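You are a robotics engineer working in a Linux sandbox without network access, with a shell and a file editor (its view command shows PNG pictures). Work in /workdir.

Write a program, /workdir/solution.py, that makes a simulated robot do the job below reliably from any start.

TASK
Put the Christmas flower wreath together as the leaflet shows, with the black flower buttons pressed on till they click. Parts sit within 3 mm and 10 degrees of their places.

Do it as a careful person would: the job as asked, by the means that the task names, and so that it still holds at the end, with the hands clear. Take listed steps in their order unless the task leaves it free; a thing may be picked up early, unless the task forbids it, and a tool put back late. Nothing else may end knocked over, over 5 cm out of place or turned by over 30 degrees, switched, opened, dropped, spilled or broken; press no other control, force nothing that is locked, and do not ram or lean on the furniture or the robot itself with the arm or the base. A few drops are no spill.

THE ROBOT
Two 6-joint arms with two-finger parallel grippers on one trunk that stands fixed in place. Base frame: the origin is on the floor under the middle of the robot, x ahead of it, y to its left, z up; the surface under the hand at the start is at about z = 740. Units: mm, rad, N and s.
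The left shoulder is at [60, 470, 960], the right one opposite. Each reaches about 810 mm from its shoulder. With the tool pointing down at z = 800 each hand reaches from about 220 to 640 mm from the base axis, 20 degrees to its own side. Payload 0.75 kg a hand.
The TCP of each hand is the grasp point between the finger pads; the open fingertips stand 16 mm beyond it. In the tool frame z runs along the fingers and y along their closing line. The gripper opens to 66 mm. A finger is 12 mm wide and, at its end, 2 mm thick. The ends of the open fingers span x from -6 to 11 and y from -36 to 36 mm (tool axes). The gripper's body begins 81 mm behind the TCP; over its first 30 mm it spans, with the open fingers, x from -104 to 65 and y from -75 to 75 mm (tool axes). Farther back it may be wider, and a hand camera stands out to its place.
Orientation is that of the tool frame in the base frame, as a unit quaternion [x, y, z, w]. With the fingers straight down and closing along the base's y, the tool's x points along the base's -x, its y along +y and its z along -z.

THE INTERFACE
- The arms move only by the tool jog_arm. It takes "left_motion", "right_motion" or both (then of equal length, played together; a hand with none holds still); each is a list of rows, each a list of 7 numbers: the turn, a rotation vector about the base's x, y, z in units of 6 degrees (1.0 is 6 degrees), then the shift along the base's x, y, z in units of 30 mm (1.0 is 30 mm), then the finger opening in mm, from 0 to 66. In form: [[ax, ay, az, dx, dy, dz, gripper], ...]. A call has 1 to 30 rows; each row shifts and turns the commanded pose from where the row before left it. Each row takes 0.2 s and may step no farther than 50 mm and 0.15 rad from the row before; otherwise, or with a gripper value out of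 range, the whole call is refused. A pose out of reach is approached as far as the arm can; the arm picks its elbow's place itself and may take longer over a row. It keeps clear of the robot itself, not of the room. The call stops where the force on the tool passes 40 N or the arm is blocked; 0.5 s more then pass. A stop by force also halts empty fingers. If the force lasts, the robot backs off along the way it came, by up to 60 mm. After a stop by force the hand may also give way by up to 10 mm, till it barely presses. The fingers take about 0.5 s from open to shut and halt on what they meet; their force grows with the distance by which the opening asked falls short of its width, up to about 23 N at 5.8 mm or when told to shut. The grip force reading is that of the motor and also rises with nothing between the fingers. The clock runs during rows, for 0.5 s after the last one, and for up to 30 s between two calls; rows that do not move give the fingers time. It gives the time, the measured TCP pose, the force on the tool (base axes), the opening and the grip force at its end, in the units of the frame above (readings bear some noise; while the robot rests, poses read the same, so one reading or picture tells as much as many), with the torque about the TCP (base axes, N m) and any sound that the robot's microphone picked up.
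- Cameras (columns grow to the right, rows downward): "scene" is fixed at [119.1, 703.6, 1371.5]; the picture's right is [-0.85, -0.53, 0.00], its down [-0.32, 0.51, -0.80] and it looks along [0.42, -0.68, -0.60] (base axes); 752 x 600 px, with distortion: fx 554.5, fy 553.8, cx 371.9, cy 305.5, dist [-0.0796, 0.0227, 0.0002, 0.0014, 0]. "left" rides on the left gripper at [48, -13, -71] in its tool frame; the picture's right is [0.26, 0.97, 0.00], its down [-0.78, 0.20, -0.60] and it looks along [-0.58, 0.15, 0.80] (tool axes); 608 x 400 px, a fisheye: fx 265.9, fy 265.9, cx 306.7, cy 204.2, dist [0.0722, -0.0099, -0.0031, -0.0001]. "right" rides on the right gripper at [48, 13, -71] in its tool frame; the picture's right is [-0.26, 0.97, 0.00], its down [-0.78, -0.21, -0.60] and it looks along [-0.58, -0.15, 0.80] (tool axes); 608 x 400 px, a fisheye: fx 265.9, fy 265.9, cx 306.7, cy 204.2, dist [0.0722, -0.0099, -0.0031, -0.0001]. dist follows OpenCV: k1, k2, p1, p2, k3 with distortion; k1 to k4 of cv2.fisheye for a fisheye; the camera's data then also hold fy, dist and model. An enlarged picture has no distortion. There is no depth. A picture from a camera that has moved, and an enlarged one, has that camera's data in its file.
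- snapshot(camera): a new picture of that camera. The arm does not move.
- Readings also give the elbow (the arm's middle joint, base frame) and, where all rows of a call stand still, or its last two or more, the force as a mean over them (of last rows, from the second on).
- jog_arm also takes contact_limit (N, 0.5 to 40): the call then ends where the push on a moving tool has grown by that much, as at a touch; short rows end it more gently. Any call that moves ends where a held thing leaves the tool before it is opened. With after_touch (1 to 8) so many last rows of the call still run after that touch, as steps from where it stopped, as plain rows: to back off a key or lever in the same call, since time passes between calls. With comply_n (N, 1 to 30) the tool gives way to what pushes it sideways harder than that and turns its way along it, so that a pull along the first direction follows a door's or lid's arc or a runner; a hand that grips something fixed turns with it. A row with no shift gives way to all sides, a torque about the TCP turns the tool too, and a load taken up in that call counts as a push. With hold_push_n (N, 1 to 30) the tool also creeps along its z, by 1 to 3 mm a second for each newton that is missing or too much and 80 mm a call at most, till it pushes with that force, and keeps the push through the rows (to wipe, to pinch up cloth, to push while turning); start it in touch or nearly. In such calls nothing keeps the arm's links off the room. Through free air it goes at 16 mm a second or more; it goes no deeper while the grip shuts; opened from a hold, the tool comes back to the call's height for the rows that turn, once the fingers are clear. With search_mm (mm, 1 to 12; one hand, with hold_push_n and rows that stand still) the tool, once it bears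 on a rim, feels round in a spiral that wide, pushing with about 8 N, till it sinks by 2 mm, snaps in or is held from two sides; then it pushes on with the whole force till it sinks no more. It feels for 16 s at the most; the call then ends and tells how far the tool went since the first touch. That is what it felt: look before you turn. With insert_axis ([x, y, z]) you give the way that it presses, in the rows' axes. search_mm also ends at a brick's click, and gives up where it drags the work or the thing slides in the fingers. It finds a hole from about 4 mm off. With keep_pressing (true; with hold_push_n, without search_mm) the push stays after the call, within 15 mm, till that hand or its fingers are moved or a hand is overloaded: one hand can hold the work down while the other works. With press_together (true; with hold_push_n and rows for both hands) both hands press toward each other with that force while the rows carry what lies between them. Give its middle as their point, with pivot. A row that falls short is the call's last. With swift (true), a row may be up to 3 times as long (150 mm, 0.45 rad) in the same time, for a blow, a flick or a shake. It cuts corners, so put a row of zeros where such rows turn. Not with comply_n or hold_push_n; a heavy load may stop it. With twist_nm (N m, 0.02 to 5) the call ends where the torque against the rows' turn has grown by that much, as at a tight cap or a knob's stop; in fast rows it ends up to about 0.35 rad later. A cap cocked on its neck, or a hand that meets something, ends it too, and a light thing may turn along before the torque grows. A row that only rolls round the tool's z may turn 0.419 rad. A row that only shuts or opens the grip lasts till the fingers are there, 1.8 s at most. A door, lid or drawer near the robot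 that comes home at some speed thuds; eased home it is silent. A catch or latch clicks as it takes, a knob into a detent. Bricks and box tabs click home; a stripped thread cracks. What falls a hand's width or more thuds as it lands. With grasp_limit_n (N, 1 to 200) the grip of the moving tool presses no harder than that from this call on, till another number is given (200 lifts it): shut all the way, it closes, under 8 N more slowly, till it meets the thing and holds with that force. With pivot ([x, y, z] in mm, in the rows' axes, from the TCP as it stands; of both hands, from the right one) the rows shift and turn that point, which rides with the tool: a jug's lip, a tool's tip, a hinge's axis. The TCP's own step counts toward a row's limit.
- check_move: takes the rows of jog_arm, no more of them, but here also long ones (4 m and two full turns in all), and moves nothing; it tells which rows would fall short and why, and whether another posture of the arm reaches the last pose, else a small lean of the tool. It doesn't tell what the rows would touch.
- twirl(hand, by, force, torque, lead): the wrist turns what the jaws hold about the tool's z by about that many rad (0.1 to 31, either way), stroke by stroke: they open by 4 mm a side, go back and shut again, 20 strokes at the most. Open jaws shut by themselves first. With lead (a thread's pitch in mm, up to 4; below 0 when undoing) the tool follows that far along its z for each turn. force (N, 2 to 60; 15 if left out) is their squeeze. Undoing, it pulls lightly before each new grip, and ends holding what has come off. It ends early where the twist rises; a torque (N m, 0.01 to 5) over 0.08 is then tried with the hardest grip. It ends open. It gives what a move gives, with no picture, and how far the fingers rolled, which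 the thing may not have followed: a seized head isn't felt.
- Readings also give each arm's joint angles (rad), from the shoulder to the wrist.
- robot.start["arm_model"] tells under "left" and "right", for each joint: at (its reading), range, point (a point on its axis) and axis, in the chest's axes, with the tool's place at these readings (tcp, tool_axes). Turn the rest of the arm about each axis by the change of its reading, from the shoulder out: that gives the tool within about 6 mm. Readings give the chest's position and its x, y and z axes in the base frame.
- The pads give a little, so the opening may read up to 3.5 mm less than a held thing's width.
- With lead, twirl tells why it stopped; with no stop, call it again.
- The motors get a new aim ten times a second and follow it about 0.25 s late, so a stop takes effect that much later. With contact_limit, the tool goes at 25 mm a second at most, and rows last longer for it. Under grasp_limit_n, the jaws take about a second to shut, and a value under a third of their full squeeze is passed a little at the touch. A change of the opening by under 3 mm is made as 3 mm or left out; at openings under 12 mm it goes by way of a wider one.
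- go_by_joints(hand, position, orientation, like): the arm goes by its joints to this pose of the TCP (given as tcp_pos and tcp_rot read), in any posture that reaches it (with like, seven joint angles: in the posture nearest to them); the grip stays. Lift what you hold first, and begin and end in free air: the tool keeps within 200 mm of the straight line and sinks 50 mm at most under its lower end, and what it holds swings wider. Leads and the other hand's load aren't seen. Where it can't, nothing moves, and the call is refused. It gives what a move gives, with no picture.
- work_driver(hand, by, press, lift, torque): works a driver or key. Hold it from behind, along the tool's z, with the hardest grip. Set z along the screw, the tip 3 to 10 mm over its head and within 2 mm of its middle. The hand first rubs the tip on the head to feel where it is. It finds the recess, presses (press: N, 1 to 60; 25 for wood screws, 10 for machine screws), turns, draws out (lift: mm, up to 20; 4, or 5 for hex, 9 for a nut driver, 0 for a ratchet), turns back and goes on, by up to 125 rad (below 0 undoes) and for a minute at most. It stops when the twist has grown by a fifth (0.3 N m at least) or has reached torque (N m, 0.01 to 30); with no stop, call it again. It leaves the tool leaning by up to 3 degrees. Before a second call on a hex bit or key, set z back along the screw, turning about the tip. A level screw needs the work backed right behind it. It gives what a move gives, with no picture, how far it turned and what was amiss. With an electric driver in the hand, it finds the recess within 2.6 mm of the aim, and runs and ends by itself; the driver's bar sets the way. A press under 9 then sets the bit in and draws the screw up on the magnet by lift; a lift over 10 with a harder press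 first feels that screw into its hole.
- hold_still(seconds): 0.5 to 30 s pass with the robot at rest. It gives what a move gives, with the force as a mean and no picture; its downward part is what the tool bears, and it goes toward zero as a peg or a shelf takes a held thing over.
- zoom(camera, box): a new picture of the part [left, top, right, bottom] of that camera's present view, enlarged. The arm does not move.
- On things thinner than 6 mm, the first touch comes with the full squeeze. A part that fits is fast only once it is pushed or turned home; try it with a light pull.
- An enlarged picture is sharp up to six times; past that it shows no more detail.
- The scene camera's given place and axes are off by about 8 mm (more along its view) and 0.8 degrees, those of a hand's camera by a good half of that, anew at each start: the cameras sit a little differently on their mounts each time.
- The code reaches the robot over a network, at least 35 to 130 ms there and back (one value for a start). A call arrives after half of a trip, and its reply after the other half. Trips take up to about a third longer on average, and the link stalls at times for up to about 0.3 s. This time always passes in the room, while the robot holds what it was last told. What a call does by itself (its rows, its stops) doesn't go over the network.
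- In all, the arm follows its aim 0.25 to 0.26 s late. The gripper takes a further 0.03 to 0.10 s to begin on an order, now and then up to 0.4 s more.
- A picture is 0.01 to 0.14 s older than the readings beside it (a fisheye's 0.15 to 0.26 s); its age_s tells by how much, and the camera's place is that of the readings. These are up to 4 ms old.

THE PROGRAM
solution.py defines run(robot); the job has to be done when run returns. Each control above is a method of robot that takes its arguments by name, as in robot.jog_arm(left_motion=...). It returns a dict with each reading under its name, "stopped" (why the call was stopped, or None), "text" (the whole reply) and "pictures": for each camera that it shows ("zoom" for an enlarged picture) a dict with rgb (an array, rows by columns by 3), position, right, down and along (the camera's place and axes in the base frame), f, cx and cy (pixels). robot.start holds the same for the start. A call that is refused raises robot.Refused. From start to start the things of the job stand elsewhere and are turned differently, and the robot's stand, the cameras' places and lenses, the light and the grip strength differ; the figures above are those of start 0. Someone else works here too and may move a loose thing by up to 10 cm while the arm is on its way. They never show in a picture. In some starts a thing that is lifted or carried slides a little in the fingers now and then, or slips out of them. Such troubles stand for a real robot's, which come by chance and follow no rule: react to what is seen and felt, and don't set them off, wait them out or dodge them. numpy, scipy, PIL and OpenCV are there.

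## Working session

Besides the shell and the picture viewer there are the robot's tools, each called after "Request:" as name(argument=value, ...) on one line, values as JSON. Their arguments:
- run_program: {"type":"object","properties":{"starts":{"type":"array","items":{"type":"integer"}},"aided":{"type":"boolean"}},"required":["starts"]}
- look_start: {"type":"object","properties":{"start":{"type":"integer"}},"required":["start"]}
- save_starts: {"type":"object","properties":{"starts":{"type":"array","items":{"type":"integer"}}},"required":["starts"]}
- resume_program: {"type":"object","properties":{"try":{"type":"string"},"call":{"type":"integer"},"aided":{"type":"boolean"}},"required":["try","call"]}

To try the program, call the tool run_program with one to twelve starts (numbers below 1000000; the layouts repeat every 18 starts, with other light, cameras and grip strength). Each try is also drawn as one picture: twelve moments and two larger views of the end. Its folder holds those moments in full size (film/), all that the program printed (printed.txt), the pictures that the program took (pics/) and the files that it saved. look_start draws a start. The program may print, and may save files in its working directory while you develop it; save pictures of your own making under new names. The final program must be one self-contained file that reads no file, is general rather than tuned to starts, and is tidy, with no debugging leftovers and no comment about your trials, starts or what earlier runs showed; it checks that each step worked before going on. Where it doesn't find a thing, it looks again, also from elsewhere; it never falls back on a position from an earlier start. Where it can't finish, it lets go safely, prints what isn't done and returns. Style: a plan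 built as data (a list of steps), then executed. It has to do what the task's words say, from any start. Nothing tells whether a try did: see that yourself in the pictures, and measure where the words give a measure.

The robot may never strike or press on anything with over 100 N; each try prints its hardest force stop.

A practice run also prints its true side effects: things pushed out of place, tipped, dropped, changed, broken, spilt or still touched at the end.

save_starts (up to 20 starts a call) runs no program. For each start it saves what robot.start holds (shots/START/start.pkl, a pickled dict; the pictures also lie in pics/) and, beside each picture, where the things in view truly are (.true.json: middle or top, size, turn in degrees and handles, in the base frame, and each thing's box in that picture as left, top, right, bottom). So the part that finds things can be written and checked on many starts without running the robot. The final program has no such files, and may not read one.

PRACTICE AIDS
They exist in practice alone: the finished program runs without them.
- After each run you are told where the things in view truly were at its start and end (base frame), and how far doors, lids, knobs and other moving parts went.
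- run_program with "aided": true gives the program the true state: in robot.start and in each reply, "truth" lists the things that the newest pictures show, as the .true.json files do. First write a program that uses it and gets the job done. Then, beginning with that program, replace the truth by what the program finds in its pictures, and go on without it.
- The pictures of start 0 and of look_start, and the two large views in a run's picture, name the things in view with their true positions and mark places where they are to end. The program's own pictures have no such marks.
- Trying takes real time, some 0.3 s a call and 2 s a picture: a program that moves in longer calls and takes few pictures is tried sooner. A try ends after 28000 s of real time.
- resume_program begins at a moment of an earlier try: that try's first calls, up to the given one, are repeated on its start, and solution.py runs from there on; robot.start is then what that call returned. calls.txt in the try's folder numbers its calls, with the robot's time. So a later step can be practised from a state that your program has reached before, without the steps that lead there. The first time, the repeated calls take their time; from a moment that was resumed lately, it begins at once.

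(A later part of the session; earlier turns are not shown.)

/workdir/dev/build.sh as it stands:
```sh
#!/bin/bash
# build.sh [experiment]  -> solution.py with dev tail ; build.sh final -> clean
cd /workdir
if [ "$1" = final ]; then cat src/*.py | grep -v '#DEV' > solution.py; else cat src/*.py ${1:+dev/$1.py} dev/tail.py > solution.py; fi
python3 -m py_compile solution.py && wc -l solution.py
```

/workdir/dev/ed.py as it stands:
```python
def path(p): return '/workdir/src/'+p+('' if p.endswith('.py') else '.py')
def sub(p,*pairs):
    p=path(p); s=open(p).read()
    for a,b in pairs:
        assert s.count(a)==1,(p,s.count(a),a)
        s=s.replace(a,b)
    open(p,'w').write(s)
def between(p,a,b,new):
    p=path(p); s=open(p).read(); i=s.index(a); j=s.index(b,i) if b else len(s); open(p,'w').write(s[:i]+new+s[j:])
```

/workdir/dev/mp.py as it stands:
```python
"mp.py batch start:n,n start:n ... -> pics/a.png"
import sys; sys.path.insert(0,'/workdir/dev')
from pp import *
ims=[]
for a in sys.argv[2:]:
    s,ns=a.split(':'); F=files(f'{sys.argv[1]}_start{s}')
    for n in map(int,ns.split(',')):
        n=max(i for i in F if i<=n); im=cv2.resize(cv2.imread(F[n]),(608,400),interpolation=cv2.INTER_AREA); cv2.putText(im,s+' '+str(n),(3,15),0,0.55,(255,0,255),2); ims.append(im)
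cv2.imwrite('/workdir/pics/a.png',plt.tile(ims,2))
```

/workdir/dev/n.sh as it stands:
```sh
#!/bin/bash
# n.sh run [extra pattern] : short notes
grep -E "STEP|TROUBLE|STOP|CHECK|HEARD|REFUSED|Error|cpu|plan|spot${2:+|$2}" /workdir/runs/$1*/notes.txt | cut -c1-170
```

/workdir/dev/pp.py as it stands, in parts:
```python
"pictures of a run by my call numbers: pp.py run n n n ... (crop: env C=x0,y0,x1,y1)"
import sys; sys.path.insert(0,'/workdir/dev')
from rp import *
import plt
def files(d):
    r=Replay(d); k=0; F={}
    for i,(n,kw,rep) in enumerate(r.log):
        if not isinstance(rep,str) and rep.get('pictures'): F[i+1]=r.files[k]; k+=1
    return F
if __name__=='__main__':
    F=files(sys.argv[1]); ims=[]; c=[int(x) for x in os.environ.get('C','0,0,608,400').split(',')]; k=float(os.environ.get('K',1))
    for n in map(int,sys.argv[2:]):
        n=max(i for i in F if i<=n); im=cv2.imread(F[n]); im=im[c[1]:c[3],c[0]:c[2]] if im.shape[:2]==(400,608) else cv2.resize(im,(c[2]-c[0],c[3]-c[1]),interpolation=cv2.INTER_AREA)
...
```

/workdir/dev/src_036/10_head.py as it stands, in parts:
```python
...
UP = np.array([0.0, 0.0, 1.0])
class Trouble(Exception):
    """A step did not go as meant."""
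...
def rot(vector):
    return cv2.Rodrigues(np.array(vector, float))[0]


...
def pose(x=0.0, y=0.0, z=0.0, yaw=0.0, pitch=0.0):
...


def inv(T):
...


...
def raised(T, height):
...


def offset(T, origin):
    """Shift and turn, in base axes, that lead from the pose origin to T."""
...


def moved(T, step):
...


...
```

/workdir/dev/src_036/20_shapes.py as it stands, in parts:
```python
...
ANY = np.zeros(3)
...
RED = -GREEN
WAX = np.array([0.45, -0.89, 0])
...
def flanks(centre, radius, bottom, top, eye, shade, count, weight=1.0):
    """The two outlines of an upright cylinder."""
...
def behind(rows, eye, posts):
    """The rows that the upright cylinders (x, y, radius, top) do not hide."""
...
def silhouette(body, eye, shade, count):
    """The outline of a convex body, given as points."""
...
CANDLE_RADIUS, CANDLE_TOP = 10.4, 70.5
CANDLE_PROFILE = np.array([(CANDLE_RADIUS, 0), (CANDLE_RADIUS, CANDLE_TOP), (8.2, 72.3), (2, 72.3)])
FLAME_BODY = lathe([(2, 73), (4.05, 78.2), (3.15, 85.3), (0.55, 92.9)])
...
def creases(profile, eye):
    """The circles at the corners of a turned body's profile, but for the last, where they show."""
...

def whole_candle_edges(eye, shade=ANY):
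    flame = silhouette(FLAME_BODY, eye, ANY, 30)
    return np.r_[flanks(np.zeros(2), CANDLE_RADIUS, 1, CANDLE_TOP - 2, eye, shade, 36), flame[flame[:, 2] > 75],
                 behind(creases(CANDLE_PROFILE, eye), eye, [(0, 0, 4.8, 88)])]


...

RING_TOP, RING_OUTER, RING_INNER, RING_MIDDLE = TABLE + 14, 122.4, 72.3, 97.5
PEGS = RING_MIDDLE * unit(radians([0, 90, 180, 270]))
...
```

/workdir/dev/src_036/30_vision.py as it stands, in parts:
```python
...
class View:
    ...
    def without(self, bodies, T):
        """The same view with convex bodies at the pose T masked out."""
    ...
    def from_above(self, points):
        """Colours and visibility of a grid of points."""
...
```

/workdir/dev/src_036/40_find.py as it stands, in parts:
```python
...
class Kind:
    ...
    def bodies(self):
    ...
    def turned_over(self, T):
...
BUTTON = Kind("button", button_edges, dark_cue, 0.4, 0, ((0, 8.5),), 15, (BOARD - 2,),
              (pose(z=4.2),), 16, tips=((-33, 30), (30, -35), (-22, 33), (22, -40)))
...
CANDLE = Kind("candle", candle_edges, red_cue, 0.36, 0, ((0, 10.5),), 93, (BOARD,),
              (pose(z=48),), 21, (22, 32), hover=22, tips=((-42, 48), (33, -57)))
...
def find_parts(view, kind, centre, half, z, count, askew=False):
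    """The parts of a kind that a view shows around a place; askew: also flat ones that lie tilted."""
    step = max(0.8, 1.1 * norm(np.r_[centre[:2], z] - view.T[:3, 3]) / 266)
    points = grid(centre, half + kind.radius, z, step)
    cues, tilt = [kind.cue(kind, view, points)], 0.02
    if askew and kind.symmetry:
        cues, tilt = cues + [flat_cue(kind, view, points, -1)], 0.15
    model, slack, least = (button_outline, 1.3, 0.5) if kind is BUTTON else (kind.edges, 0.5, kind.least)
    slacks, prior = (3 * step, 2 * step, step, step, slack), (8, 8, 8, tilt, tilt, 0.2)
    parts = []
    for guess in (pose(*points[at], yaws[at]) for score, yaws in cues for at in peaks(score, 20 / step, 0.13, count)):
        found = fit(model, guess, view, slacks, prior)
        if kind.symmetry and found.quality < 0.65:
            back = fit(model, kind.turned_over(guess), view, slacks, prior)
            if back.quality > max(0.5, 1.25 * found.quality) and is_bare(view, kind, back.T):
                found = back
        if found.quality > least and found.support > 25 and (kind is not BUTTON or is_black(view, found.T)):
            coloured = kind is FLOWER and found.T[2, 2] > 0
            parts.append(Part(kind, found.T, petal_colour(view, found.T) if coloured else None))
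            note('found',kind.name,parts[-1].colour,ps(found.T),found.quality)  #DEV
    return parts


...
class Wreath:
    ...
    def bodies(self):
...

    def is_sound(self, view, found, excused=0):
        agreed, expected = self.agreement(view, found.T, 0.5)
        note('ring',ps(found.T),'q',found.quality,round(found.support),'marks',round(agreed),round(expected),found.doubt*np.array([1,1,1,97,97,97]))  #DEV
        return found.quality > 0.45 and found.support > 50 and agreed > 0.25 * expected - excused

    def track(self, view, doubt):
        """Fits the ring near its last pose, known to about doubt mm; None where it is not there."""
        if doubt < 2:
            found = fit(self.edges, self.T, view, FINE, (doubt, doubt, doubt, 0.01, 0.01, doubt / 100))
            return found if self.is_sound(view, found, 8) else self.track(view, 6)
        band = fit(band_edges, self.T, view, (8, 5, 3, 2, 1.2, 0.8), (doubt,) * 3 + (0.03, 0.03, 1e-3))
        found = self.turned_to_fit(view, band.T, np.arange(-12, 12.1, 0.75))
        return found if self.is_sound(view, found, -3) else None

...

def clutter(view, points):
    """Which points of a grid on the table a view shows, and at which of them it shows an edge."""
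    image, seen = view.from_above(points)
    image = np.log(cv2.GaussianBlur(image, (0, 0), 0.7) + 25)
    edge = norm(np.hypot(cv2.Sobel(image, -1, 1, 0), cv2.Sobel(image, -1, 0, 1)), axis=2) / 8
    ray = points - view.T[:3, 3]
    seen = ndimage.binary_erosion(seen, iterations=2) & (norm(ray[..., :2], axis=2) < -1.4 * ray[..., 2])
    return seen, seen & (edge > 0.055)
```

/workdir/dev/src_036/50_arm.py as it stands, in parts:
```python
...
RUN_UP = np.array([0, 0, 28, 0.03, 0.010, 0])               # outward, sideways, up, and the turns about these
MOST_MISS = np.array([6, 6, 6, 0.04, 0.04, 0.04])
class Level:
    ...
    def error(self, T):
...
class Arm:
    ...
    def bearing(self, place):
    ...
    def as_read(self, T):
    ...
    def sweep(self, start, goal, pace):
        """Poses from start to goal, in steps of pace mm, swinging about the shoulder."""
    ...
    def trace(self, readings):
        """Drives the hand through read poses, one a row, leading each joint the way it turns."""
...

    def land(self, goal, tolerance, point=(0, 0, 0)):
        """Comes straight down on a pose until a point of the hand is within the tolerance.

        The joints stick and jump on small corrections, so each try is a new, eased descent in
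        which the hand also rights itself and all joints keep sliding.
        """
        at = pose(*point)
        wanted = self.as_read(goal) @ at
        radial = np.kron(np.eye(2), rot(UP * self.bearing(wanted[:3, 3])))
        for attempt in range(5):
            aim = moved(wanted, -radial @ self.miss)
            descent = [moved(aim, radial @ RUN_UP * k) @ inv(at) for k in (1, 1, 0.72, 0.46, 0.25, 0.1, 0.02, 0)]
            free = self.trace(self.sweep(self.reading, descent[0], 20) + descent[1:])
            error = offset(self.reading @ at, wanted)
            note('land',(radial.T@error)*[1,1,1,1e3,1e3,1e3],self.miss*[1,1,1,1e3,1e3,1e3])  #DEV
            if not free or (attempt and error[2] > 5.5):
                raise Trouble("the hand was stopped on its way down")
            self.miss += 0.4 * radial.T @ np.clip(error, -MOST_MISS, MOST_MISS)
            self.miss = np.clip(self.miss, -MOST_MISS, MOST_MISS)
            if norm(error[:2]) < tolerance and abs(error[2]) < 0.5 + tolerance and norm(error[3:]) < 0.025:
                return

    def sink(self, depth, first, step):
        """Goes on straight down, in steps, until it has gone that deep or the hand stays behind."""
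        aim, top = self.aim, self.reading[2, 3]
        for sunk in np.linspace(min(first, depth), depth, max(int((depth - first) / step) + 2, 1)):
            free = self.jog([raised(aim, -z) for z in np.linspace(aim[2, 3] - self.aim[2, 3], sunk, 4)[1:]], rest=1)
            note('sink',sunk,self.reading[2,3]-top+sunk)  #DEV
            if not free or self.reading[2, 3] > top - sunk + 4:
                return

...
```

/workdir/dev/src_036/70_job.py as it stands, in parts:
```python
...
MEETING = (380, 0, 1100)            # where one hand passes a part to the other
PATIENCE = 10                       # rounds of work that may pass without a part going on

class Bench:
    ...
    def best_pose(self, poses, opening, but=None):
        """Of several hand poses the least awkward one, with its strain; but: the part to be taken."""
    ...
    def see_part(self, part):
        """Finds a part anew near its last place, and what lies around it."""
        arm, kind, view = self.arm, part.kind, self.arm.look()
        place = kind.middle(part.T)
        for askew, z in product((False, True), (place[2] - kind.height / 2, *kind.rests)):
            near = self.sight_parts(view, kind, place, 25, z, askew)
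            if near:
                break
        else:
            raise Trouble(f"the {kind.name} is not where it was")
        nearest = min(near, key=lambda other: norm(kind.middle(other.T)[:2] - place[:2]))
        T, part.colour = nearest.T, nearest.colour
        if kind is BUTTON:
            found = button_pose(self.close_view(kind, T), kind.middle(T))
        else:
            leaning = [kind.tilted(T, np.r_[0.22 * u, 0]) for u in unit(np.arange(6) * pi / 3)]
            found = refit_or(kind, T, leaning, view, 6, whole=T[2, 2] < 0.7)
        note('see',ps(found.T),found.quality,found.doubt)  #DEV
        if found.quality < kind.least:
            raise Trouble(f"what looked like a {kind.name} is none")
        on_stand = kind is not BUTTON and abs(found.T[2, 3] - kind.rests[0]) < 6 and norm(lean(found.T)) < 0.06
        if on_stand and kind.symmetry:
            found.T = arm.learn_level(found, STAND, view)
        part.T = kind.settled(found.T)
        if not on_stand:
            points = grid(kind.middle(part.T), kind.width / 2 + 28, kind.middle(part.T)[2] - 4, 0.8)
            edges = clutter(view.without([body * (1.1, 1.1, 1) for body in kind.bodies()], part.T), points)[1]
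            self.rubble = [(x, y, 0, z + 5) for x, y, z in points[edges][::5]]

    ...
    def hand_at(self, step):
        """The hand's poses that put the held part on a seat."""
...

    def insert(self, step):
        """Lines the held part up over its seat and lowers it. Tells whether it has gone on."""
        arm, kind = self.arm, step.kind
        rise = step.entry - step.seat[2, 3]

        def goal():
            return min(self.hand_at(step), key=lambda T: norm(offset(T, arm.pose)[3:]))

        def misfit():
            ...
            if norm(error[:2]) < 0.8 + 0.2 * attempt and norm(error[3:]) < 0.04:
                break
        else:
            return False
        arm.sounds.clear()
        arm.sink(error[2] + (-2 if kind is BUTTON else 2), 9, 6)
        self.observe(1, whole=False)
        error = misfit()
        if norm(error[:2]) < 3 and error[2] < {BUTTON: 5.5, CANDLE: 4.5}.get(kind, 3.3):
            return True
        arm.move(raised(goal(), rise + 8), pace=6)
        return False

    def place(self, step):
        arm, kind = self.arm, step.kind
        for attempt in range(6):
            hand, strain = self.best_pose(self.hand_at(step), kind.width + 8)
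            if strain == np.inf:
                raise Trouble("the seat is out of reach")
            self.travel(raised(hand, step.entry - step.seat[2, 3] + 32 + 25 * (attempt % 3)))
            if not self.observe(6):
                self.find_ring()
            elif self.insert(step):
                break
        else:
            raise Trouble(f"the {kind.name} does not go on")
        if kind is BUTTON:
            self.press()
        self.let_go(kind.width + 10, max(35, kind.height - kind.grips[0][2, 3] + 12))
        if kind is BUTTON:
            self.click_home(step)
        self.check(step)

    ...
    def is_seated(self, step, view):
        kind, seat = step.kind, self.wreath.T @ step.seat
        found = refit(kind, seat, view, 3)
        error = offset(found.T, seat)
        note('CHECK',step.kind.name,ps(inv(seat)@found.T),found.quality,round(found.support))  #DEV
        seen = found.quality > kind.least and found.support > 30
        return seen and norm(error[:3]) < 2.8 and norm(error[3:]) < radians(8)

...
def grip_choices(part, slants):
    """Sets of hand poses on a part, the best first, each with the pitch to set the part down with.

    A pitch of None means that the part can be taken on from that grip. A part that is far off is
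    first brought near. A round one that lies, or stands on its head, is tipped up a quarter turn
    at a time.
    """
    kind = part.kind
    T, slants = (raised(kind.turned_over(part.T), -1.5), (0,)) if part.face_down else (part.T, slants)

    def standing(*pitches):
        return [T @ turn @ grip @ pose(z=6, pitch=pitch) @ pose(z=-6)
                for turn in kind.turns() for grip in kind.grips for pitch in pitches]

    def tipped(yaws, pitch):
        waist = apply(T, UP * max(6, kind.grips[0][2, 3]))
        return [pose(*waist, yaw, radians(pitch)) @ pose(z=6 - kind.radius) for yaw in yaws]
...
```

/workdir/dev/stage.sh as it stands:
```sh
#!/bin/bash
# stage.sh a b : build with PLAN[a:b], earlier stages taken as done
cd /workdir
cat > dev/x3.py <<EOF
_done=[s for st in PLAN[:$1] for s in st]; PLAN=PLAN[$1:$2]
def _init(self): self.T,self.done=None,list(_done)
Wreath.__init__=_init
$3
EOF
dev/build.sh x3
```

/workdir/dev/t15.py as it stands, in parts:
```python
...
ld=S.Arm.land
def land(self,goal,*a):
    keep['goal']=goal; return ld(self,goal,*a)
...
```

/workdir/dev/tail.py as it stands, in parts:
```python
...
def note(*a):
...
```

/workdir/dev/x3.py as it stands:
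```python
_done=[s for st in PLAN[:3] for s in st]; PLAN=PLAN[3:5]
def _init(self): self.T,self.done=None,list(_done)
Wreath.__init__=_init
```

View /workdir/pics/a.png

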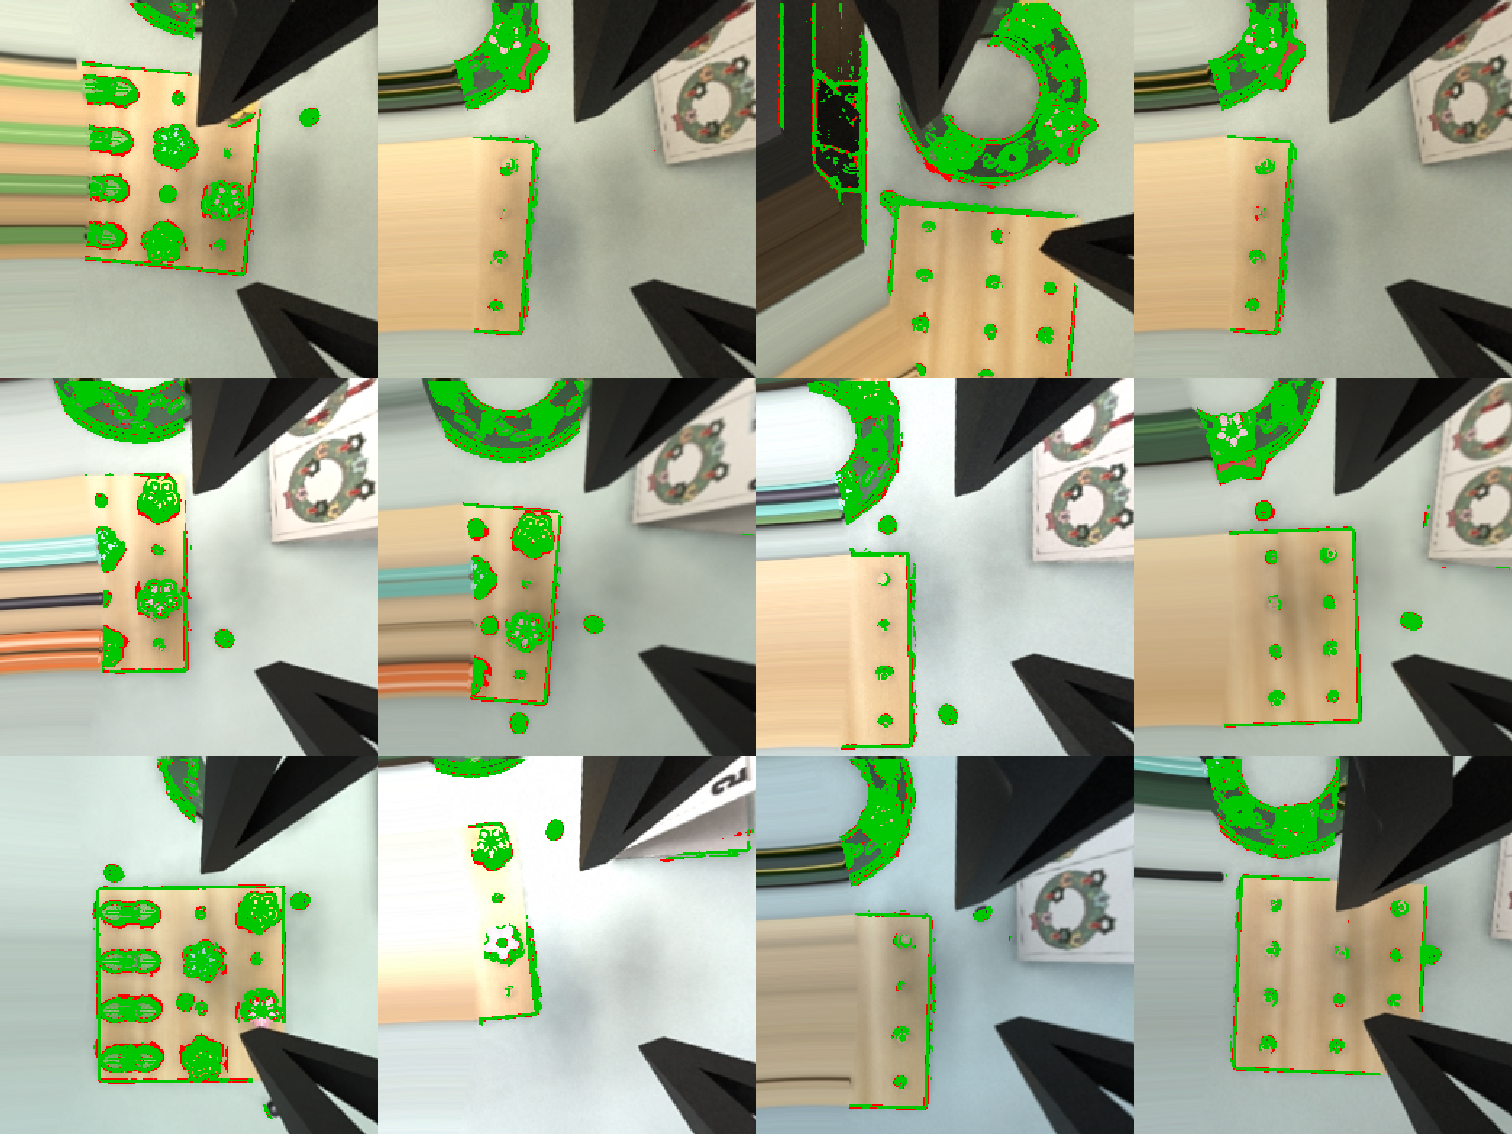

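```bash
cd /workdir && python3 - <<'E'
import sys; sys.path.insert(0,'dev')
from ed import *
between('20_shapes','def whole_candle_edges','RING_TOP, RING_OUTER','''def whole_candle_edges(eye, shade=RED):
    flame = silhouette(FLAME_BODY, eye, ANY, 30)
    corners = behind(creases(CANDLE_PROFILE, eye), eye, [(0, 0, 4.8, 88)])
    corners[corners[:, 2] == 0, 9:12] = shade
    return np.r_[flanks(np.zeros(2), CANDLE_RADIUS, 1, CANDLE_TOP - 2, eye, shade, 36),
                 flame[flame[:, 2] > 75], corners]


def candle_edges(eye):
    """A candle with its foot hidden in a holder or a cup."""
    rows = whole_candle_edges(eye, WAX)
    return rows[rows[:, 2] > 20]


''')
between('40_find','def clutter(',None,'''def clutter(view, points, sharp=False):
    """Which points of a level grid a view shows, and at which of them it shows an edge.

    With sharp, soft edges like that of the hand's own shadow do not count.
    """
    def slope(image):
        return norm(np.hypot(cv2.Sobel(image, -1, 1, 0), cv2.Sobel(image, -1, 0, 1)), axis=2) / 8

    image, seen = view.from_above(points)
    image = np.log(cv2.GaussianBlur(image, (0, 0), 0.7) + 25)
    ray = points - view.T[:3, 3]
    seen = ndimage.binary_erosion(seen, iterations=2) & (norm(ray[..., :2], axis=2) < -1.4 * ray[..., 2])
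    edge = seen & (slope(image) > 0.055)
    if sharp:
        edge &= slope(image - cv2.GaussianBlur(image, (0, 0), 2.5)) > 0.032
    return seen, edge
''')
sub('40_find',('(button_outline, 1.3, 0.5)','(button_outline, 1.3, 0.62)'),
 ('''    def is_sound(self, view, found, excused=0):''','''    def is_sound(self, view, found, support=50, excused=0):
        """Whether a fit rests on enough edges, and on enough of the marks but for some excused."""'''),
 ('found.support > 50 and agreed','found.support > support and agreed'),
 ('self.is_sound(view, found, 8)','self.is_sound(view, found, 28, 8)'),
 ('self.is_sound(view, found, -3)','self.is_sound(view, found, excused=-3)'))
sub('50_arm',('''        for attempt in range(5):
            aim = moved(wanted''','''        blocked_at = np.inf
        for _ in range(5):
            aim = moved(wanted'''),
 ('''            if not free or (attempt and error[2] > 5.5):
                raise Trouble("the hand was stopped on its way down")
''','''            if not free or error[2] > blocked_at:
                raise Trouble("the hand was stopped on its way down")
            blocked_at = np.clip(error[2] - 0.5, 3.8, 5.5)
'''))
sub('70_job',('''            edges = clutter(view.without([body * (1.1, 1.1, 1) for body in kind.bodies()], part.T), points)[1]
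            self.rubble = [(x, y, 0, z + 5) for x, y, z in points[edges][::5]]''','''            around = view.without([body * (1.1, 1.1, 1) for body in kind.bodies()], part.T)
            self.rubble = [(x, y, 0, z + 5) for x, y, z in points[clutter(around, points, sharp=True)[1]][::3]]'''),
 ('def insert(self, step):','def insert(self, step, nudge):'),
 ('''            return min(self.hand_at(step), key=lambda T: norm(offset(T, arm.pose)[3:]))''','''            return min(self.hand_at(step), key=lambda T: norm(offset(T, arm.pose)[3:])) @ pose(*nudge)'''),
 ('''error[2] < {BUTTON: 5.5, CANDLE: 4.5}.get(kind, 3.3):''','''error[2] < 5.5:'''),
 ('''        for attempt in range(6):
            hand, strain = self.best_pose(self.hand_at''','''        for attempt, nudge in enumerate(NUDGES):
            hand, strain = self.best_pose(self.hand_at'''),
 ('elif self.insert(step):','elif self.insert(step, nudge):'),
 ('''PATIENCE = 10 ''','''NUDGES = [(0, 0), (0, 0), (1.3, 0), (-1.3, 0), (0, 1), (0, -1)]     # of the aim, try by try, to put a part on
PATIENCE = 10 '''),
 ('''        return seen and norm(error[:3]) < 2.8 and norm(error[3:]) < radians(8)''','''        sunk = abs(error[2]) < (6.5 if kind is CANDLE else 2.8)
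        return seen and sunk and norm(error[:2]) < 2.8 and norm(error[3:]) < radians(8)'''))
E
dev/build.sh; cat dev/x5.py; dev/n.sh 032_start115 | sed -n 1,50p
```

```text
2121 solution.py

# experiment: mount the face-down parts
def run(robot):
    b=Bench(robot); b.prepare()
    for st,at in WORK:
        try:
            b.use(b.arms['left' if at[1]>0 else 'right']); b.take_stock(at,[st[0].kind],260,True)
            p=min((p for p in b.parts if p.kind is st[0].kind),key=lambda p:norm(p.T[:2,3]-at)); note('STEP',p.kind.name,p.colour,ps(p.T))
            b.slants_for=lambda s:(0,)
            pitch=b.pick(p,st[0]); b.arm.look(); note('pitch',pitch,p.face_down)
            b.turn_over(); b.take_stock(b.stray,[st[0].kind],200,True)
        except Trouble as t: note('TROUBLE',t); b.empty_hand()
    b.withdraw()
WORK=[(PLAN[1],(445,435)),(PLAN[3],(348,-652))]
[44 61] STEP leaf pair None [ -97.5    0.     0.     0.     0.  -130. ] 499.52
[66 92] CHECK leaf pair [ 0.69 -0.31  1.06  0.54 -0.58  0.3 ] 0.71 140
[66 92] STEP leaf pair None [ -0.  -97.5   0.    0.    0.  -40. ] 524.31
[91 128] CHECK leaf pair [0.48 0.44 0.   0.16 0.54 0.39] 0.72 145
[106 147] plan -33.10 0 7 1423 -27.77 left [ 12.28 -45.     1.57]
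[122 168] plan -38.75 1 7 179 -33.37 left [0.   0.   1.05]
[136 186] plan -40.25 2 7 0 inf None 0
[136 186] STEP leaf pair None [  0.   97.5   0.    0.    0.  140. ] 491.03
[161 224] CHECK leaf pair [-0.   -0.31  0.62 -0.37 -0.28 -0.19] 0.67 132
[161 224] STEP leaf pair None [97.5  0.   0.   0.   0.  50. ] 527.97
[184 256] CHECK leaf pair [-0.28 -0.29  0.77  0.09 -0.45  0.29] 0.76 150
[187 259] CHECK leaf pair [-0.62  1.34 -0.34 -0.13 -0.17 -3.65] 0.17 19
[187 259] CHECK leaf pair [-0.73 -0.19  0.46 -0.23  0.16 -0.53] 0.55 81
[187 259] CHECK leaf pair [ 0.2  -0.52  0.95  0.14  0.24 -0.3 ] 0.62 81
[187 259] CHECK leaf pair [-0.37 -0.05  0.59  0.03 -0.24  0.38] 0.70 158
[190 263] CHECK leaf pair [ 0.09  1.8   0.1  -0.06  0.14  3.46] 0.08 17
[193 265] CHECK leaf pair [ 0.11  1.65 -0.33 -0.   -0.04 -2.41] 0.14 17
[196 268] CHECK leaf pair [-0.93  1.58 -0.43 -0.29 -0.03  3.73] 0.15 31
[196 268] TROUBLE the leaf pair does not sit in its place
[213 293] CHECK leaf pair [-0.83 -0.25  0.23 -0.27  0.23 -0.36] 0.58 126
[213 293] CHECK leaf pair [ 0.15 -0.39  0.48  0.11  0.26 -0.2 ] 0.68 97
[213 293] CHECK leaf pair [-0.4  -0.08  0.54  0.01 -0.14  0.33] 0.71 160
[228 312] plan -18.77 0 7 1172 -14.68 left [27.92 17.56 -0.79]
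[240 328] plan -21.59 1 7 0 inf None 0
[240 328] STEP leaf pair None [ -97.5    0.     0.     0.     0.  -130. ] 529.92
[260 367] spot (370+710j) 53.85
[273 389] STEP leaf pair None [ -97.5    0.     0.     0.     0.  -130. ] 529.92
[376 541] TROUBLE the leaf pair does not go on
[383 553] spot (370+710j) 58.31
[411 604] CHECK leaf pair [-0.22  0.37  0.58 -0.18 -0.   -0.04] 0.56 117
[411 604] CHECK leaf pair [-0.48 -0.41 -0.19  0.11 -0.17 -0.12] 0.67 95
[411 604] CHECK leaf pair [-0.52 -0.13  0.34 -0.35  0.17 -0.71] 0.66 105
[411 604] STEP leaf pair None [ -97.5    0.     0.     0.     0.  -130. ] 528.77
[455 677] TROUBLE the leaf pair is not in the hand
[462 689] spot (370+710j) 60.83
[489 739] CHECK leaf pair [-0.05  0.32  0.37  0.03  0.19 -0.37] 0.55 114
[489 739] CHECK leaf pair [-0.43 -0.4  -0.06  0.08 -0.07 -0.12] 0.72 103
[489 739] CHECK leaf pair [-0.58 -0.17  0.11 -0.3   0.   -0.77] 0.68 107
[489 739] STEP leaf pair None [ -97.5    0.     0.     0.     0.  -130. ] 528.96
[572 866] TROUBLE the leaf pair is not in the hand
[579 877] spot (380+720j) 54.00
[607 928] CHECK leaf pair [ 0.05  0.36  0.58 -0.1   0.13 -0.22] 0.59 128
[607 928] CHECK leaf pair [-0.53 -0.32 -0.1   0.1  -0.08 -0.05] 0.69 93
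[607 928] CHECK leaf pair [-0.51 -0.15  0.16 -0.18  0.18 -0.95] 0.68 112
[607 928] STEP leaf pair None [ -97.5    0.     0.     0.     0.  -130. ] 531.65
[684 1052] TROUBLE the leaf pair is not in the hand
[691 1064] spot (370+710j) 62.00
[718 1114] CHECK leaf pair [-0.1   0.24  0.39 -0.06  0.04 -0.15] 0.57 124
[718 1114] CHECK leaf pair [-0.51 -0.39 -0.3   0.1  -0.16 -0.12] 0.68 96
[718 1114] CHECK leaf pair [-0.53 -0.21  0.07 -0.28 -0.07 -0.54] 0.66 108
```

```bash
cd /workdir && dev/stage.sh 0 1 '_done+=[PLAN[0][k] for k in (0,1,3)]' && sed -n 185,189p runs/032_start115/calls.txt | cut -c1-120
```

```text
2125 solution.py
185 258.5 s jog_arm
186 259.3 s go_by_joints
187 259.4 s snapshot
188 261.8 s jog_arm
189 262.6 s go_by_joints
```

Request:
resume_program(try="032_start115", call=196)

```text
start 115: the program ran to its end; ended at 1102 s after 512 calls; force stops 7, the hardest at 53 N; side effects: none; picture: runs/037_start115/film.png
truly, at the start (base frame, mm): wreath ring middle [479.0, 57.0, 759.0], turned 16.0 degrees; wooden leaf pair middle [412.0, 479.0, 760.0], turned 178.0 degrees; pink wooden flower middle [580.0, 411.0, 760.0], turned 88.0 degrees; holly collar middle [391.0, -186.0, 761.0], turned 120.0 degrees; red battery candle middle [566.0, -151.0, 794.0], turned 90.0 degrees; wooden leaf pair middle [410.0, 415.0, 760.0], turned 178.0 degrees; orange wooden flower middle [505.0, 477.0, 760.0], turned 113.0 degrees; holly collar middle [392.0, -286.0, 761.0], turned 120.0 degrees; red battery candle middle [566.0, -207.0, 794.0], turned 90.0 degrees; wooden leaf pair middle [407.0, 351.0, 760.0], turned 178.0 degrees; teal wooden flower middle [500.0, 349.0, 760.0], turned 138.0 degrees; holly collar middle [481.0,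 -185.0, 761.0], turned 120.0 degrees; red battery candle middle [566.0, -263.0, 794.0], turned 90.0 degrees; wooden leaf pair middle [405.0, 287.0, 760.0], turned 178.0 degrees; yellow wooden flower middle [573.0, 282.0, 760.0], turned 163.0 degrees; holly collar middle [482.0, -285.0, 761.0], turned 120.0 degrees
truly, at the end (base frame, mm): wreath ring middle [439.0, 34.0, 759.0], turned 134.0 degrees; wooden leaf pair middle [498.0, -44.0, 758.0], turned -176.0 degrees; pink wooden flower middle [580.0, 411.0, 760.0], turned 88.0 degrees; holly collar middle [391.0, -186.0, 761.0], turned 120.0 degrees; wooden leaf pair middle [362.0, -40.0, 758.0], turned 94.0 degrees; orange wooden flower middle [505.0, 477.0, 760.0], turned 113.0 degrees; holly collar middle [392.0, -286.0, 761.0], turned 120.0 degrees; wooden leaf pair middle [364.0, 96.0, 758.0], turned -176.0 degrees; teal wooden flower middle [500.0, 349.0, 760.0], turned 138.0 degrees; holly collar middle [481.0, -185.0, 761.0], turned 120.0 degrees; wooden leaf pair middle [501.0, 93.0, 758.0], turned 93.0 degrees; yellow wooden flower middle [573.0, 282.0, 760.0], turned 163.0 degrees; holly collar middle [482.0, -285.0, 761.0], turned 120.0 degrees; flower button middle [504.0, 412.0, 763.0], turned 88.0 degrees; flower button middle [487.0, 221.0, 747.0], turned -1.0 degrees; flower button middle [662.0, 460.0, 747.0], turned 68.0 degrees
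The wreath is complete.
```

```bash
cd /workdir && dev/n.sh 037_start115 'meet|\] gap|set down|see |held' | cut -c1-140 | head -90
```

```text
[59 348] plan -18.43 0 7 1271 -14.57 left [35.33 20.39 -0.79]
[71 364] plan -21.53 1 7 0 inf None 0
[71 364] STEP leaf pair None [ -97.5    0.     0.     0.     0.  -130. ] 527.48
[74 370] TROUBLE the leaf pair is not where it was
[88 391] CHECK leaf pair [-0.46 -0.16  0.13 -0.36  0.37 -1.5 ] 0.66 134
[88 391] CHECK leaf pair [-0.5  -0.59 -0.1   0.1  -0.14 -0.14] 0.66 90
[88 391] CHECK leaf pair [-0.67  0.27  0.49 -0.19 -0.06 -0.24] 0.59 128
[97 404] STEP leaf pair None [ -97.5    0.     0.     0.     0.  -130. ] 525.44
[100 410] see [ 362.67  -68.75  746.37 -170.58   53.51  169.3 ] 0.90 [0.65 0.24 0.77 0.02 0.01 0.  ]
[111 431] STOP jog_arm stopped in row 1 (left hand): the force on the tool passed its limit at 49 N (the readings are from after the stop); 
[111 431] gap 30.10
[111 431] TROUBLE the fingers missed the leaf pair
[125 451] CHECK leaf pair [-0.8   0.04  0.67 -0.23  0.1  -1.3 ] 0.65 100
[125 451] CHECK leaf pair [-0.46 -0.52  0.1  -0.04 -0.07 -0.31] 0.65 88
[125 451] CHECK leaf pair [-0.43 -0.07 -0.08  0.05  0.07 -0.73] 0.55 103
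[134 465] STEP leaf pair None [ -97.5    0.     0.     0.     0.  -130. ] 525.64
[137 470] see [ 366.16  -68.9   746.13 -165.09   68.68  157.91] 0.90 [0.67 0.24 0.77 0.02 0.01 0.  ]
[140 473] see [ 363.68  -71.39  747.25 -136.87 -116.11  -75.63] 0.90 [0.38 0.15 0.63 0.02 0.01 0.  ]
[152 497] STOP jog_arm stopped in row 1 (left hand): the force on the tool passed its limit at 46 N (the readings are from after the stop); 
[152 497] gap 30.10
[152 497] TROUBLE the fingers missed the leaf pair
[166 517] CHECK leaf pair [-0.75  0.13  0.71 -0.18 -0.12 -1.36] 0.67 101
[166 517] CHECK leaf pair [-0.42 -0.5   0.38  0.02 -0.03 -0.27] 0.70 94
[166 517] CHECK leaf pair [-0.36 -0.03  0.01 -0.13  0.16 -0.62] 0.54 100
[175 530] STEP leaf pair None [ -97.5    0.     0.     0.     0.  -130. ] 525.96
[178 536] see [ 369.11  -67.19  746.51 -173.47   43.45  173.66] 0.88 [0.7  0.22 0.75 0.02 0.01 0.  ]
[181 539] see [ 366.85  -70.11  747.3  -175.06  -40.1  -131.51] 0.89 [0.39 0.15 0.64 0.02 0.01 0.  ]
[184 542] see [ 369.42  -67.03  746.49 -168.25   59.6   162.73] 0.88 [0.7  0.21 0.67 0.02 0.01 0.  ]
[195 562] STOP jog_arm stopped in row 1 (left hand): the force on the tool passed its limit at 49 N (the readings are from after the stop); 
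[195 562] gap 30.10
[195 562] TROUBLE the fingers missed the leaf pair
[209 582] CHECK leaf pair [-0.84  0.15  0.87 -0.2  -0.25 -1.21] 0.67 98
[209 582] CHECK leaf pair [-0.45 -0.49 -0.1   0.14 -0.13 -0.17] 0.66 90
[209 582] CHECK leaf pair [-0.38  0.08  0.05  0.06  0.05 -0.49] 0.54 106
[218 595] STEP leaf pair None [ -97.5    0.     0.     0.     0.  -130. ] 525.68
[221 601] see [ 372.36  -66.23  746.27 -166.2    65.86  158.34] 0.92 [0.65 0.22 0.75 0.02 0.01 0.  ]
[240 642] STOP jog_arm stopped in row 1 (left hand): the force on the tool passed its limit at 53 N (the readings are from after the stop); 
[240 642] gap 33.50
[240 642] TROUBLE the fingers missed the leaf pair
[254 662] CHECK leaf pair [-0.59 -0.11  0.29 -0.36  0.26 -1.41] 0.68 114
[254 662] CHECK leaf pair [-0.44 -0.55 -0.06  0.   -0.15 -0.2 ] 0.68 92
[254 662] CHECK leaf pair [-0.48  0.04 -0.09 -0.09  0.05 -0.38] 0.55 112
[257 667] STEP leaf pair None [ -97.5    0.     0.     0.     0.  -130. ] 525.81
[260 672] TROUBLE the leaf pair is not where it was
[274 694] CHECK leaf pair [-0.54 -0.1   0.27 -0.29  0.3  -1.47] 0.68 130
[274 694] CHECK leaf pair [-0.45 -0.56 -0.23  0.04 -0.16 -0.14] 0.67 95
[274 694] CHECK leaf pair [-0.78  0.03  0.2  -0.16  0.01 -0.44] 0.57 123
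[283 707] STEP leaf pair None [ -97.5    0.     0.     0.     0.  -130. ] 525.82
[286 713] see [ 374.33  -65.13  746.65 -178.53  -11.49 -152.73] 0.91 [0.69 0.2  0.74 0.02 0.01 0.  ]
[305 754] STOP jog_arm stopped in row 1 (left hand): the force on the tool passed its limit at 50 N (the readings are from after the stop); 
[305 754] gap 25.60
[305 754] TROUBLE the fingers missed the leaf pair
[319 774] CHECK leaf pair [-0.7   0.    0.55 -0.21  0.22 -1.41] 0.62 99
[319 774] CHECK leaf pair [-0.46 -0.56  0.12  0.04 -0.1  -0.21] 0.68 91
[319 774] CHECK leaf pair [-0.2  -0.03 -0.14  0.02  0.21 -0.51] 0.56 97
[328 788] STEP leaf pair None [ -97.5    0.     0.     0.     0.  -130. ] 525.96
[331 794] see [ 377.05  -64.43  746.25 -176.96   27.74 -178.17] 0.90 [0.65 0.19 0.74 0.02 0.01 0.  ]
[350 834] STOP jog_arm stopped in row 1 (left hand): the force on the tool passed its limit at 45 N (the readings are from after the stop); 
[350 834] gap 32.00
[350 834] TROUBLE the fingers missed the leaf pair
[364 854] CHECK leaf pair [-0.43 -0.27  0.01 -0.07  0.05 -1.2 ] 0.66 101
[364 854] CHECK leaf pair [-0.39 -0.49  0.15  0.07 -0.19 -0.2 ] 0.71 98
[364 854] CHECK leaf pair [-0.69  0.08  0.27 -0.12 -0.23 -0.43] 0.55 109
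[373 868] STEP leaf pair None [ -97.5    0.     0.     0.     0.  -130. ] 525.68
[376 874] see [ 379.18  -63.98  747.19 -178.03  -17.85 -148.48] 0.90 [0.68 0.21 0.74 0.02 0.01 0.  ]
[395 914] STOP jog_arm stopped in row 1 (left hand): the force on the tool passed its limit at 51 N (the readings are from after the stop); 
[395 914] gap 19.80
[406 930] spot (400+670j) 46.69
[406 930] set down -30.00 [405.27 668.66 743.89 -21.21 -21.21 -45.  ] [ 400.    670.    748.06  139.74 -107.44  150.19]
[414 945] STEP leaf pair None [ -97.5    0.     0.     0.     0.  -130. ] 525.68
[417 948] see [ 401.46  671.76  749.58   47.17 -173.46   76.2 ] 0.93 [0.16 0.11 0.58 0.02 0.02 0.  ]
[421 955] gap 19.70
[427 970] meet 110 [ 0.76  0.03 -1.44] [-0.46 -0.37  0.09] [ 19.8    8.35 111.79   1.     3.88  11.11] 0.64
[429 973] meet 50 [ 0.24 -0.91 -0.09] [-0.29 -0.2   0.01] [-0.1   0.79 49.3   0.31  0.28 -0.5 ] 0.77
[431 974] meet 22 [ 0.65 -1.18 -0.99] [-0.24 -0.11 -0.1 ] [ 0.25 -1.46 22.13 -0.78 -0.29 -0.07] 0.79
[433 976] meet 0 [ 1.25 -0.9  -1.42] [-0.3  -0.33 -0.11] [ 1.01 -1.46 -0.16 -0.37 -0.34  0.29] 0.77
[434 977] gap 24.50
[448 1002] spot (450-470j) 82.29
[448 1002] set down -0.34 [ 471.   -471.53  738.93    0.     -0.34    0.  ] [ 450.   -470.    740.09    0.      0.    179.72]
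[470 1035] plan -17.91 0 7 356 -12.82 right [-25.13 -40.9    0.26]
[481 1052] plan -21.50 1 7 0 inf None 0
[481 1052] STEP leaf pair None [ -97.5    0.     0.     0.     0.  -130. ] 525.39
[484 1058] see [ 451.08 -471.55  742.11   -0.25   -0.17    0.16] 0.75 [0.31 0.16 0.72 0.02 0.01 0.  ]
[489 1067] gap 19.70
[493 1075] held [-1.36 -0.11 -2.23 -0.03 -0.1   0.02] 0.73 gap 19.70
[496 1080] held [-1.44 -0.12 -2.1  -0.09  0.24 -0.18] 0.82 gap 19.70
[502 1087] held [-1.38 -0.09 -2.04 -0.24  0.03 -0.01] 0.74 gap 19.70
[505 1090] CHECK leaf pair [-0.38  0.23  0.54  0.01 -0.2  -0.18] 0.78 156
[508 1093] CHECK leaf pair [-0.8   0.14  0.47 -0.59 -0.09 -0.88] 0.56 126
[508 1093] CHECK leaf pair [-0.07  0.56  0.31 -0.61 -0.2   0.19] 0.64 145
```

```bash
cd /workdir && awk -F'[][ ]' '$2>=97 && $2<=111' runs/037_start115/notes.txt | grep -v "colour\|ring " | cut -c1-150;  awk -F'[][ ]' '$2>=72 && $2<=97' runs/037_start115/notes.txt | grep "found\|TROU"| cut -c1-150; python3 dev/mp.py 037 115:74,100,106,110
```

```text
[97 404] found leaf pair None [514.15 125.14 754.11   1.13  -0.23  79.58] 0.62
[97 404] found leaf pair None [ 358.84  -70.76  756.84 -164.24  -66.45 -108.67] 0.87
[97 404] found leaf pair None [478.38  -7.96 753.94  -0.62   0.42 169.61] 0.51
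[97 404] found leaf pair None [ 358.98  -70.56  757.17 -147.26  -96.55  -84.95] 0.88
[97 404] found leaf pair None [514.15 125.14 754.11   1.13  -0.23  79.58] 0.62
[97 404] found leaf pair None [478.38  -7.96 753.94  -0.62   0.42 169.61] 0.51
[97 404] STEP leaf pair None [ -97.5    0.     0.     0.     0.  -130. ] 525.44
[97 404] pose cost 18.58 -0.52
[100 410] found leaf pair None [ 362.46  -68.65  746.64 -178.35  -20.09 -143.11] 0.90
[100 410] see [ 362.67  -68.75  746.37 -170.58   53.51  169.3 ] 0.90 [0.65 0.24 0.77 0.02 0.01 0.  ]
[100 410] pose cost 15.62 -0.26
[101 413] land [-1.32 -0.74  2.47  0.46  7.8  -1.36] [ 0.21  0.39  0.4   1.25 -0.98 -0.03]
[102 416] land [-0.58  0.56  2.57  0.46  7.8  -1.36] [-0.32  0.09  1.39  1.44  2.15 -0.57]
[103 419] land [-0.18 -0.19  2.76 -1.08  0.39  1.89] [-0.55  0.32  2.41  1.62  5.27 -1.12]
[104 422] land [-0.23  0.38  2.56  3.33 -0.72  0.3 ] [-0.63  0.24  3.52  1.19  5.42 -0.36]
[105 424] land [ 0.32  0.07  2.66  2.3  -2.14 -2.35] [-0.72  0.39  4.54  2.52  5.14 -0.24]
[106 424] at grip [-1.66 -2.62 -1.69] [ 0.84  0.31 -0.42] 0.81
[107 427] land [-0.08 -0.39  1.57  1.25 -0.44  3.47] [-0.59  0.42  5.61  3.44  4.28 -1.18]
[108 427] at grip [ 0.13 -0.13 -1.71] [ 0.81  0.16 -0.2 ] 0.79
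[109 430] land [-0.46 -0.86  1.49  2.3   6.43  5.96] [-0.62  0.26  6.    3.94  4.1   0.21]
[110 430] at grip [ 1.19 -0.01 -1.72] [ 0.38 -0.05 -0.29] 0.78
[111 431] STOP jog_arm stopped in row 1 (left hand): the force on the tool passed its limit at 49 N (the readings are from after the stop); the comman
[111 431] gap 30.10
[111 431] TROUBLE the fingers missed the leaf pair
[74 370] found leaf pair None [514.02 128.76 755.25   0.02  -0.16  79.65] 0.76
[74 370] found leaf pair None [514.07 128.76 755.17   0.    -0.19  79.65] 0.76
[74 370] found leaf pair None [514.11 128.74 755.15   0.04  -0.38  79.7 ] 0.76
[74 370] found leaf pair None [514.11 128.74 755.15   0.04  -0.38  79.7 ] 0.76
[74 370] found leaf pair None [514.16 128.73 755.07  -0.01  -0.43  79.67] 0.76
[74 370] found leaf pair None [514.16 128.73 755.07  -0.02  -0.44  79.67] 0.76
[74 370] TROUBLE the leaf pair is not where it was
[82 383] found leaf pair None [379.   152.39 758.26  -0.38  -0.02 170.86] 0.57
[85 386] found leaf pair None [512.19 121.98 754.01   0.28   0.02  79.3 ] 0.61
[91 396] found leaf pair None [377.83 151.94 756.93  -1.8   -0.15 171.06] 0.55
[91 396] found leaf pair None [377.83 151.94 756.93  -1.8   -0.15 171.06] 0.55
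[94 400] found leaf pair None [512.3  123.52 756.97   1.    -0.01  79.42] 0.57
[94 400] found leaf pair None [512.3  123.6  757.06   1.03  -0.06  79.49] 0.57
[97 404] found leaf pair None [514.15 125.14 754.11   1.13  -0.23  79.58] 0.62
[97 404] found leaf pair None [ 358.84  -70.76  756.84 -164.24  -66.45 -108.67] 0.87
[97 404] found leaf pair None [478.38  -7.96 753.94  -0.62   0.42 169.61] 0.51
[97 404] found leaf pair None [ 358.98  -70.56  757.17 -147.26  -96.55  -84.95] 0.88
[97 404] found leaf pair None [514.15 125.14 754.11   1.13  -0.23  79.58] 0.62
[97 404] found leaf pair None [478.38  -7.96 753.94  -0.62   0.42 169.61] 0.51
```

View /workdir/pics/a.png

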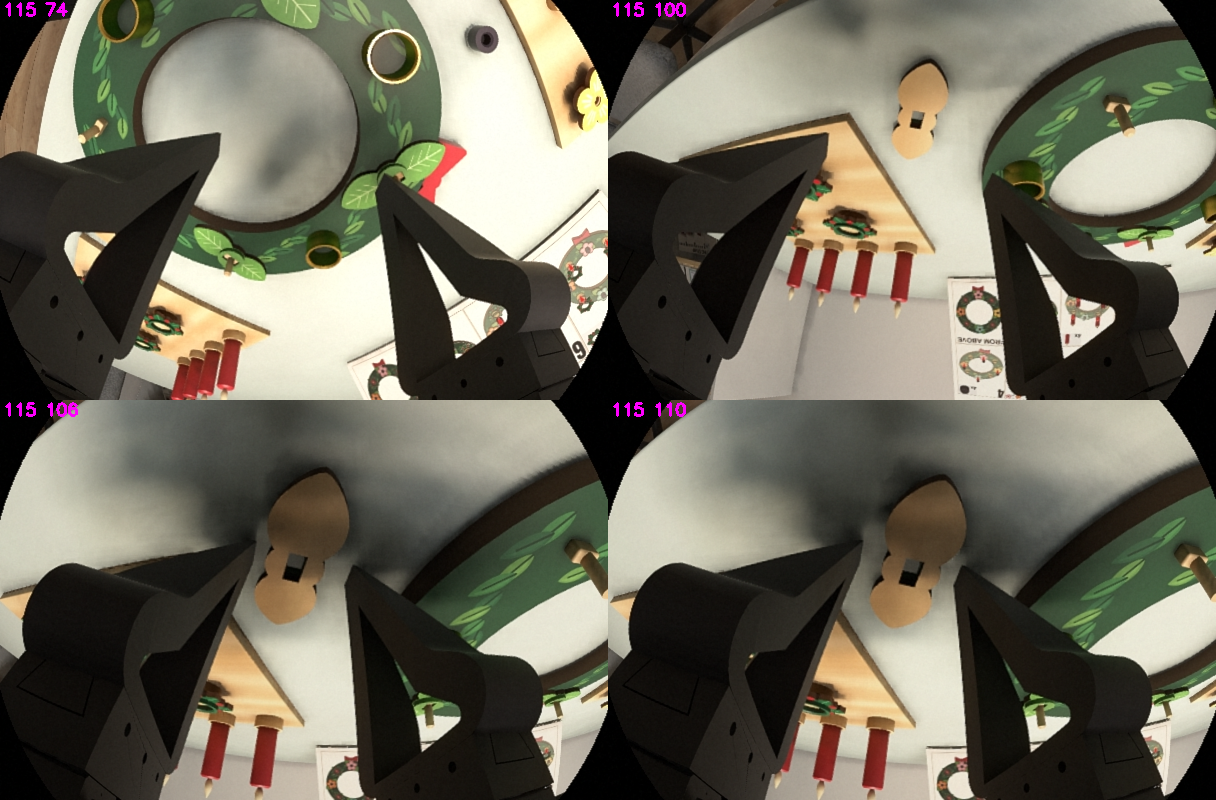

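```bash
cd /workdir && python3 - <<'E'
import sys; sys.path.insert(0,'dev')
from ed import *
between('50_arm','    def land(','    def sink(','''    def land(self, goal, tolerance, point=(0, 0, 0)):
        """Comes straight down on a pose until a point of the hand is within the tolerance.

        The joints stick and jump on small corrections, so each try is a new, eased descent in
        which the hand also rights itself and all joints keep sliding. A hand that ends twice at
        the same height, short of its goal, bears on something and is not pressed any deeper.
        """
        at = pose(*point)
        wanted = self.as_read(goal) @ at
        radial = np.kron(np.eye(2), rot(UP * self.bearing(wanted[:3, 3])))
        sag, short = self.miss[2], np.inf
        for attempt in range(5):
            aim = moved(wanted, -radial @ self.miss)
            descent = [moved(aim, radial @ RUN_UP * k) @ inv(at) for k in (1, 1, 0.72, 0.46, 0.25, 0.1, 0.02, 0)]
            free = self.trace(self.sweep(self.reading, descent[0], 20) + descent[1:])
            error = offset(self.reading @ at, wanted)
            note('land',(radial.T@error)*[1,1,1,1e3,1e3,1e3],self.miss*[1,1,1,1e3,1e3,1e3])  #DEV
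            bears, short = error[2] > 1.5 and abs(error[2] - short) < 0.4, error[2]
            self.miss += 0.4 * radial.T @ np.clip(error, -MOST_MISS, MOST_MISS)
            self.miss = np.clip(self.miss, -MOST_MISS, MOST_MISS)
            if bears:
                wanted, self.miss[2] = raised(wanted, short + 0.3), sag
                note('bears',short)  #DEV
            if not free or (attempt and short > (3.8 if bears else 5.5)):
                raise Trouble("the hand was stopped on its way down")
            if norm(error[:2]) < tolerance and abs(short) < 0.5 + tolerance and norm(error[3:]) < 0.025:
                return

''')
sub('70_job',('raised(kind.turned_over(part.T), -1.5)','raised(kind.turned_over(part.T), -0.5)'))
E
dev/stage.sh 0 1 '_done+=[PLAN[0][k] for k in (0,1,3)]'
```

```text
2129 solution.py
```

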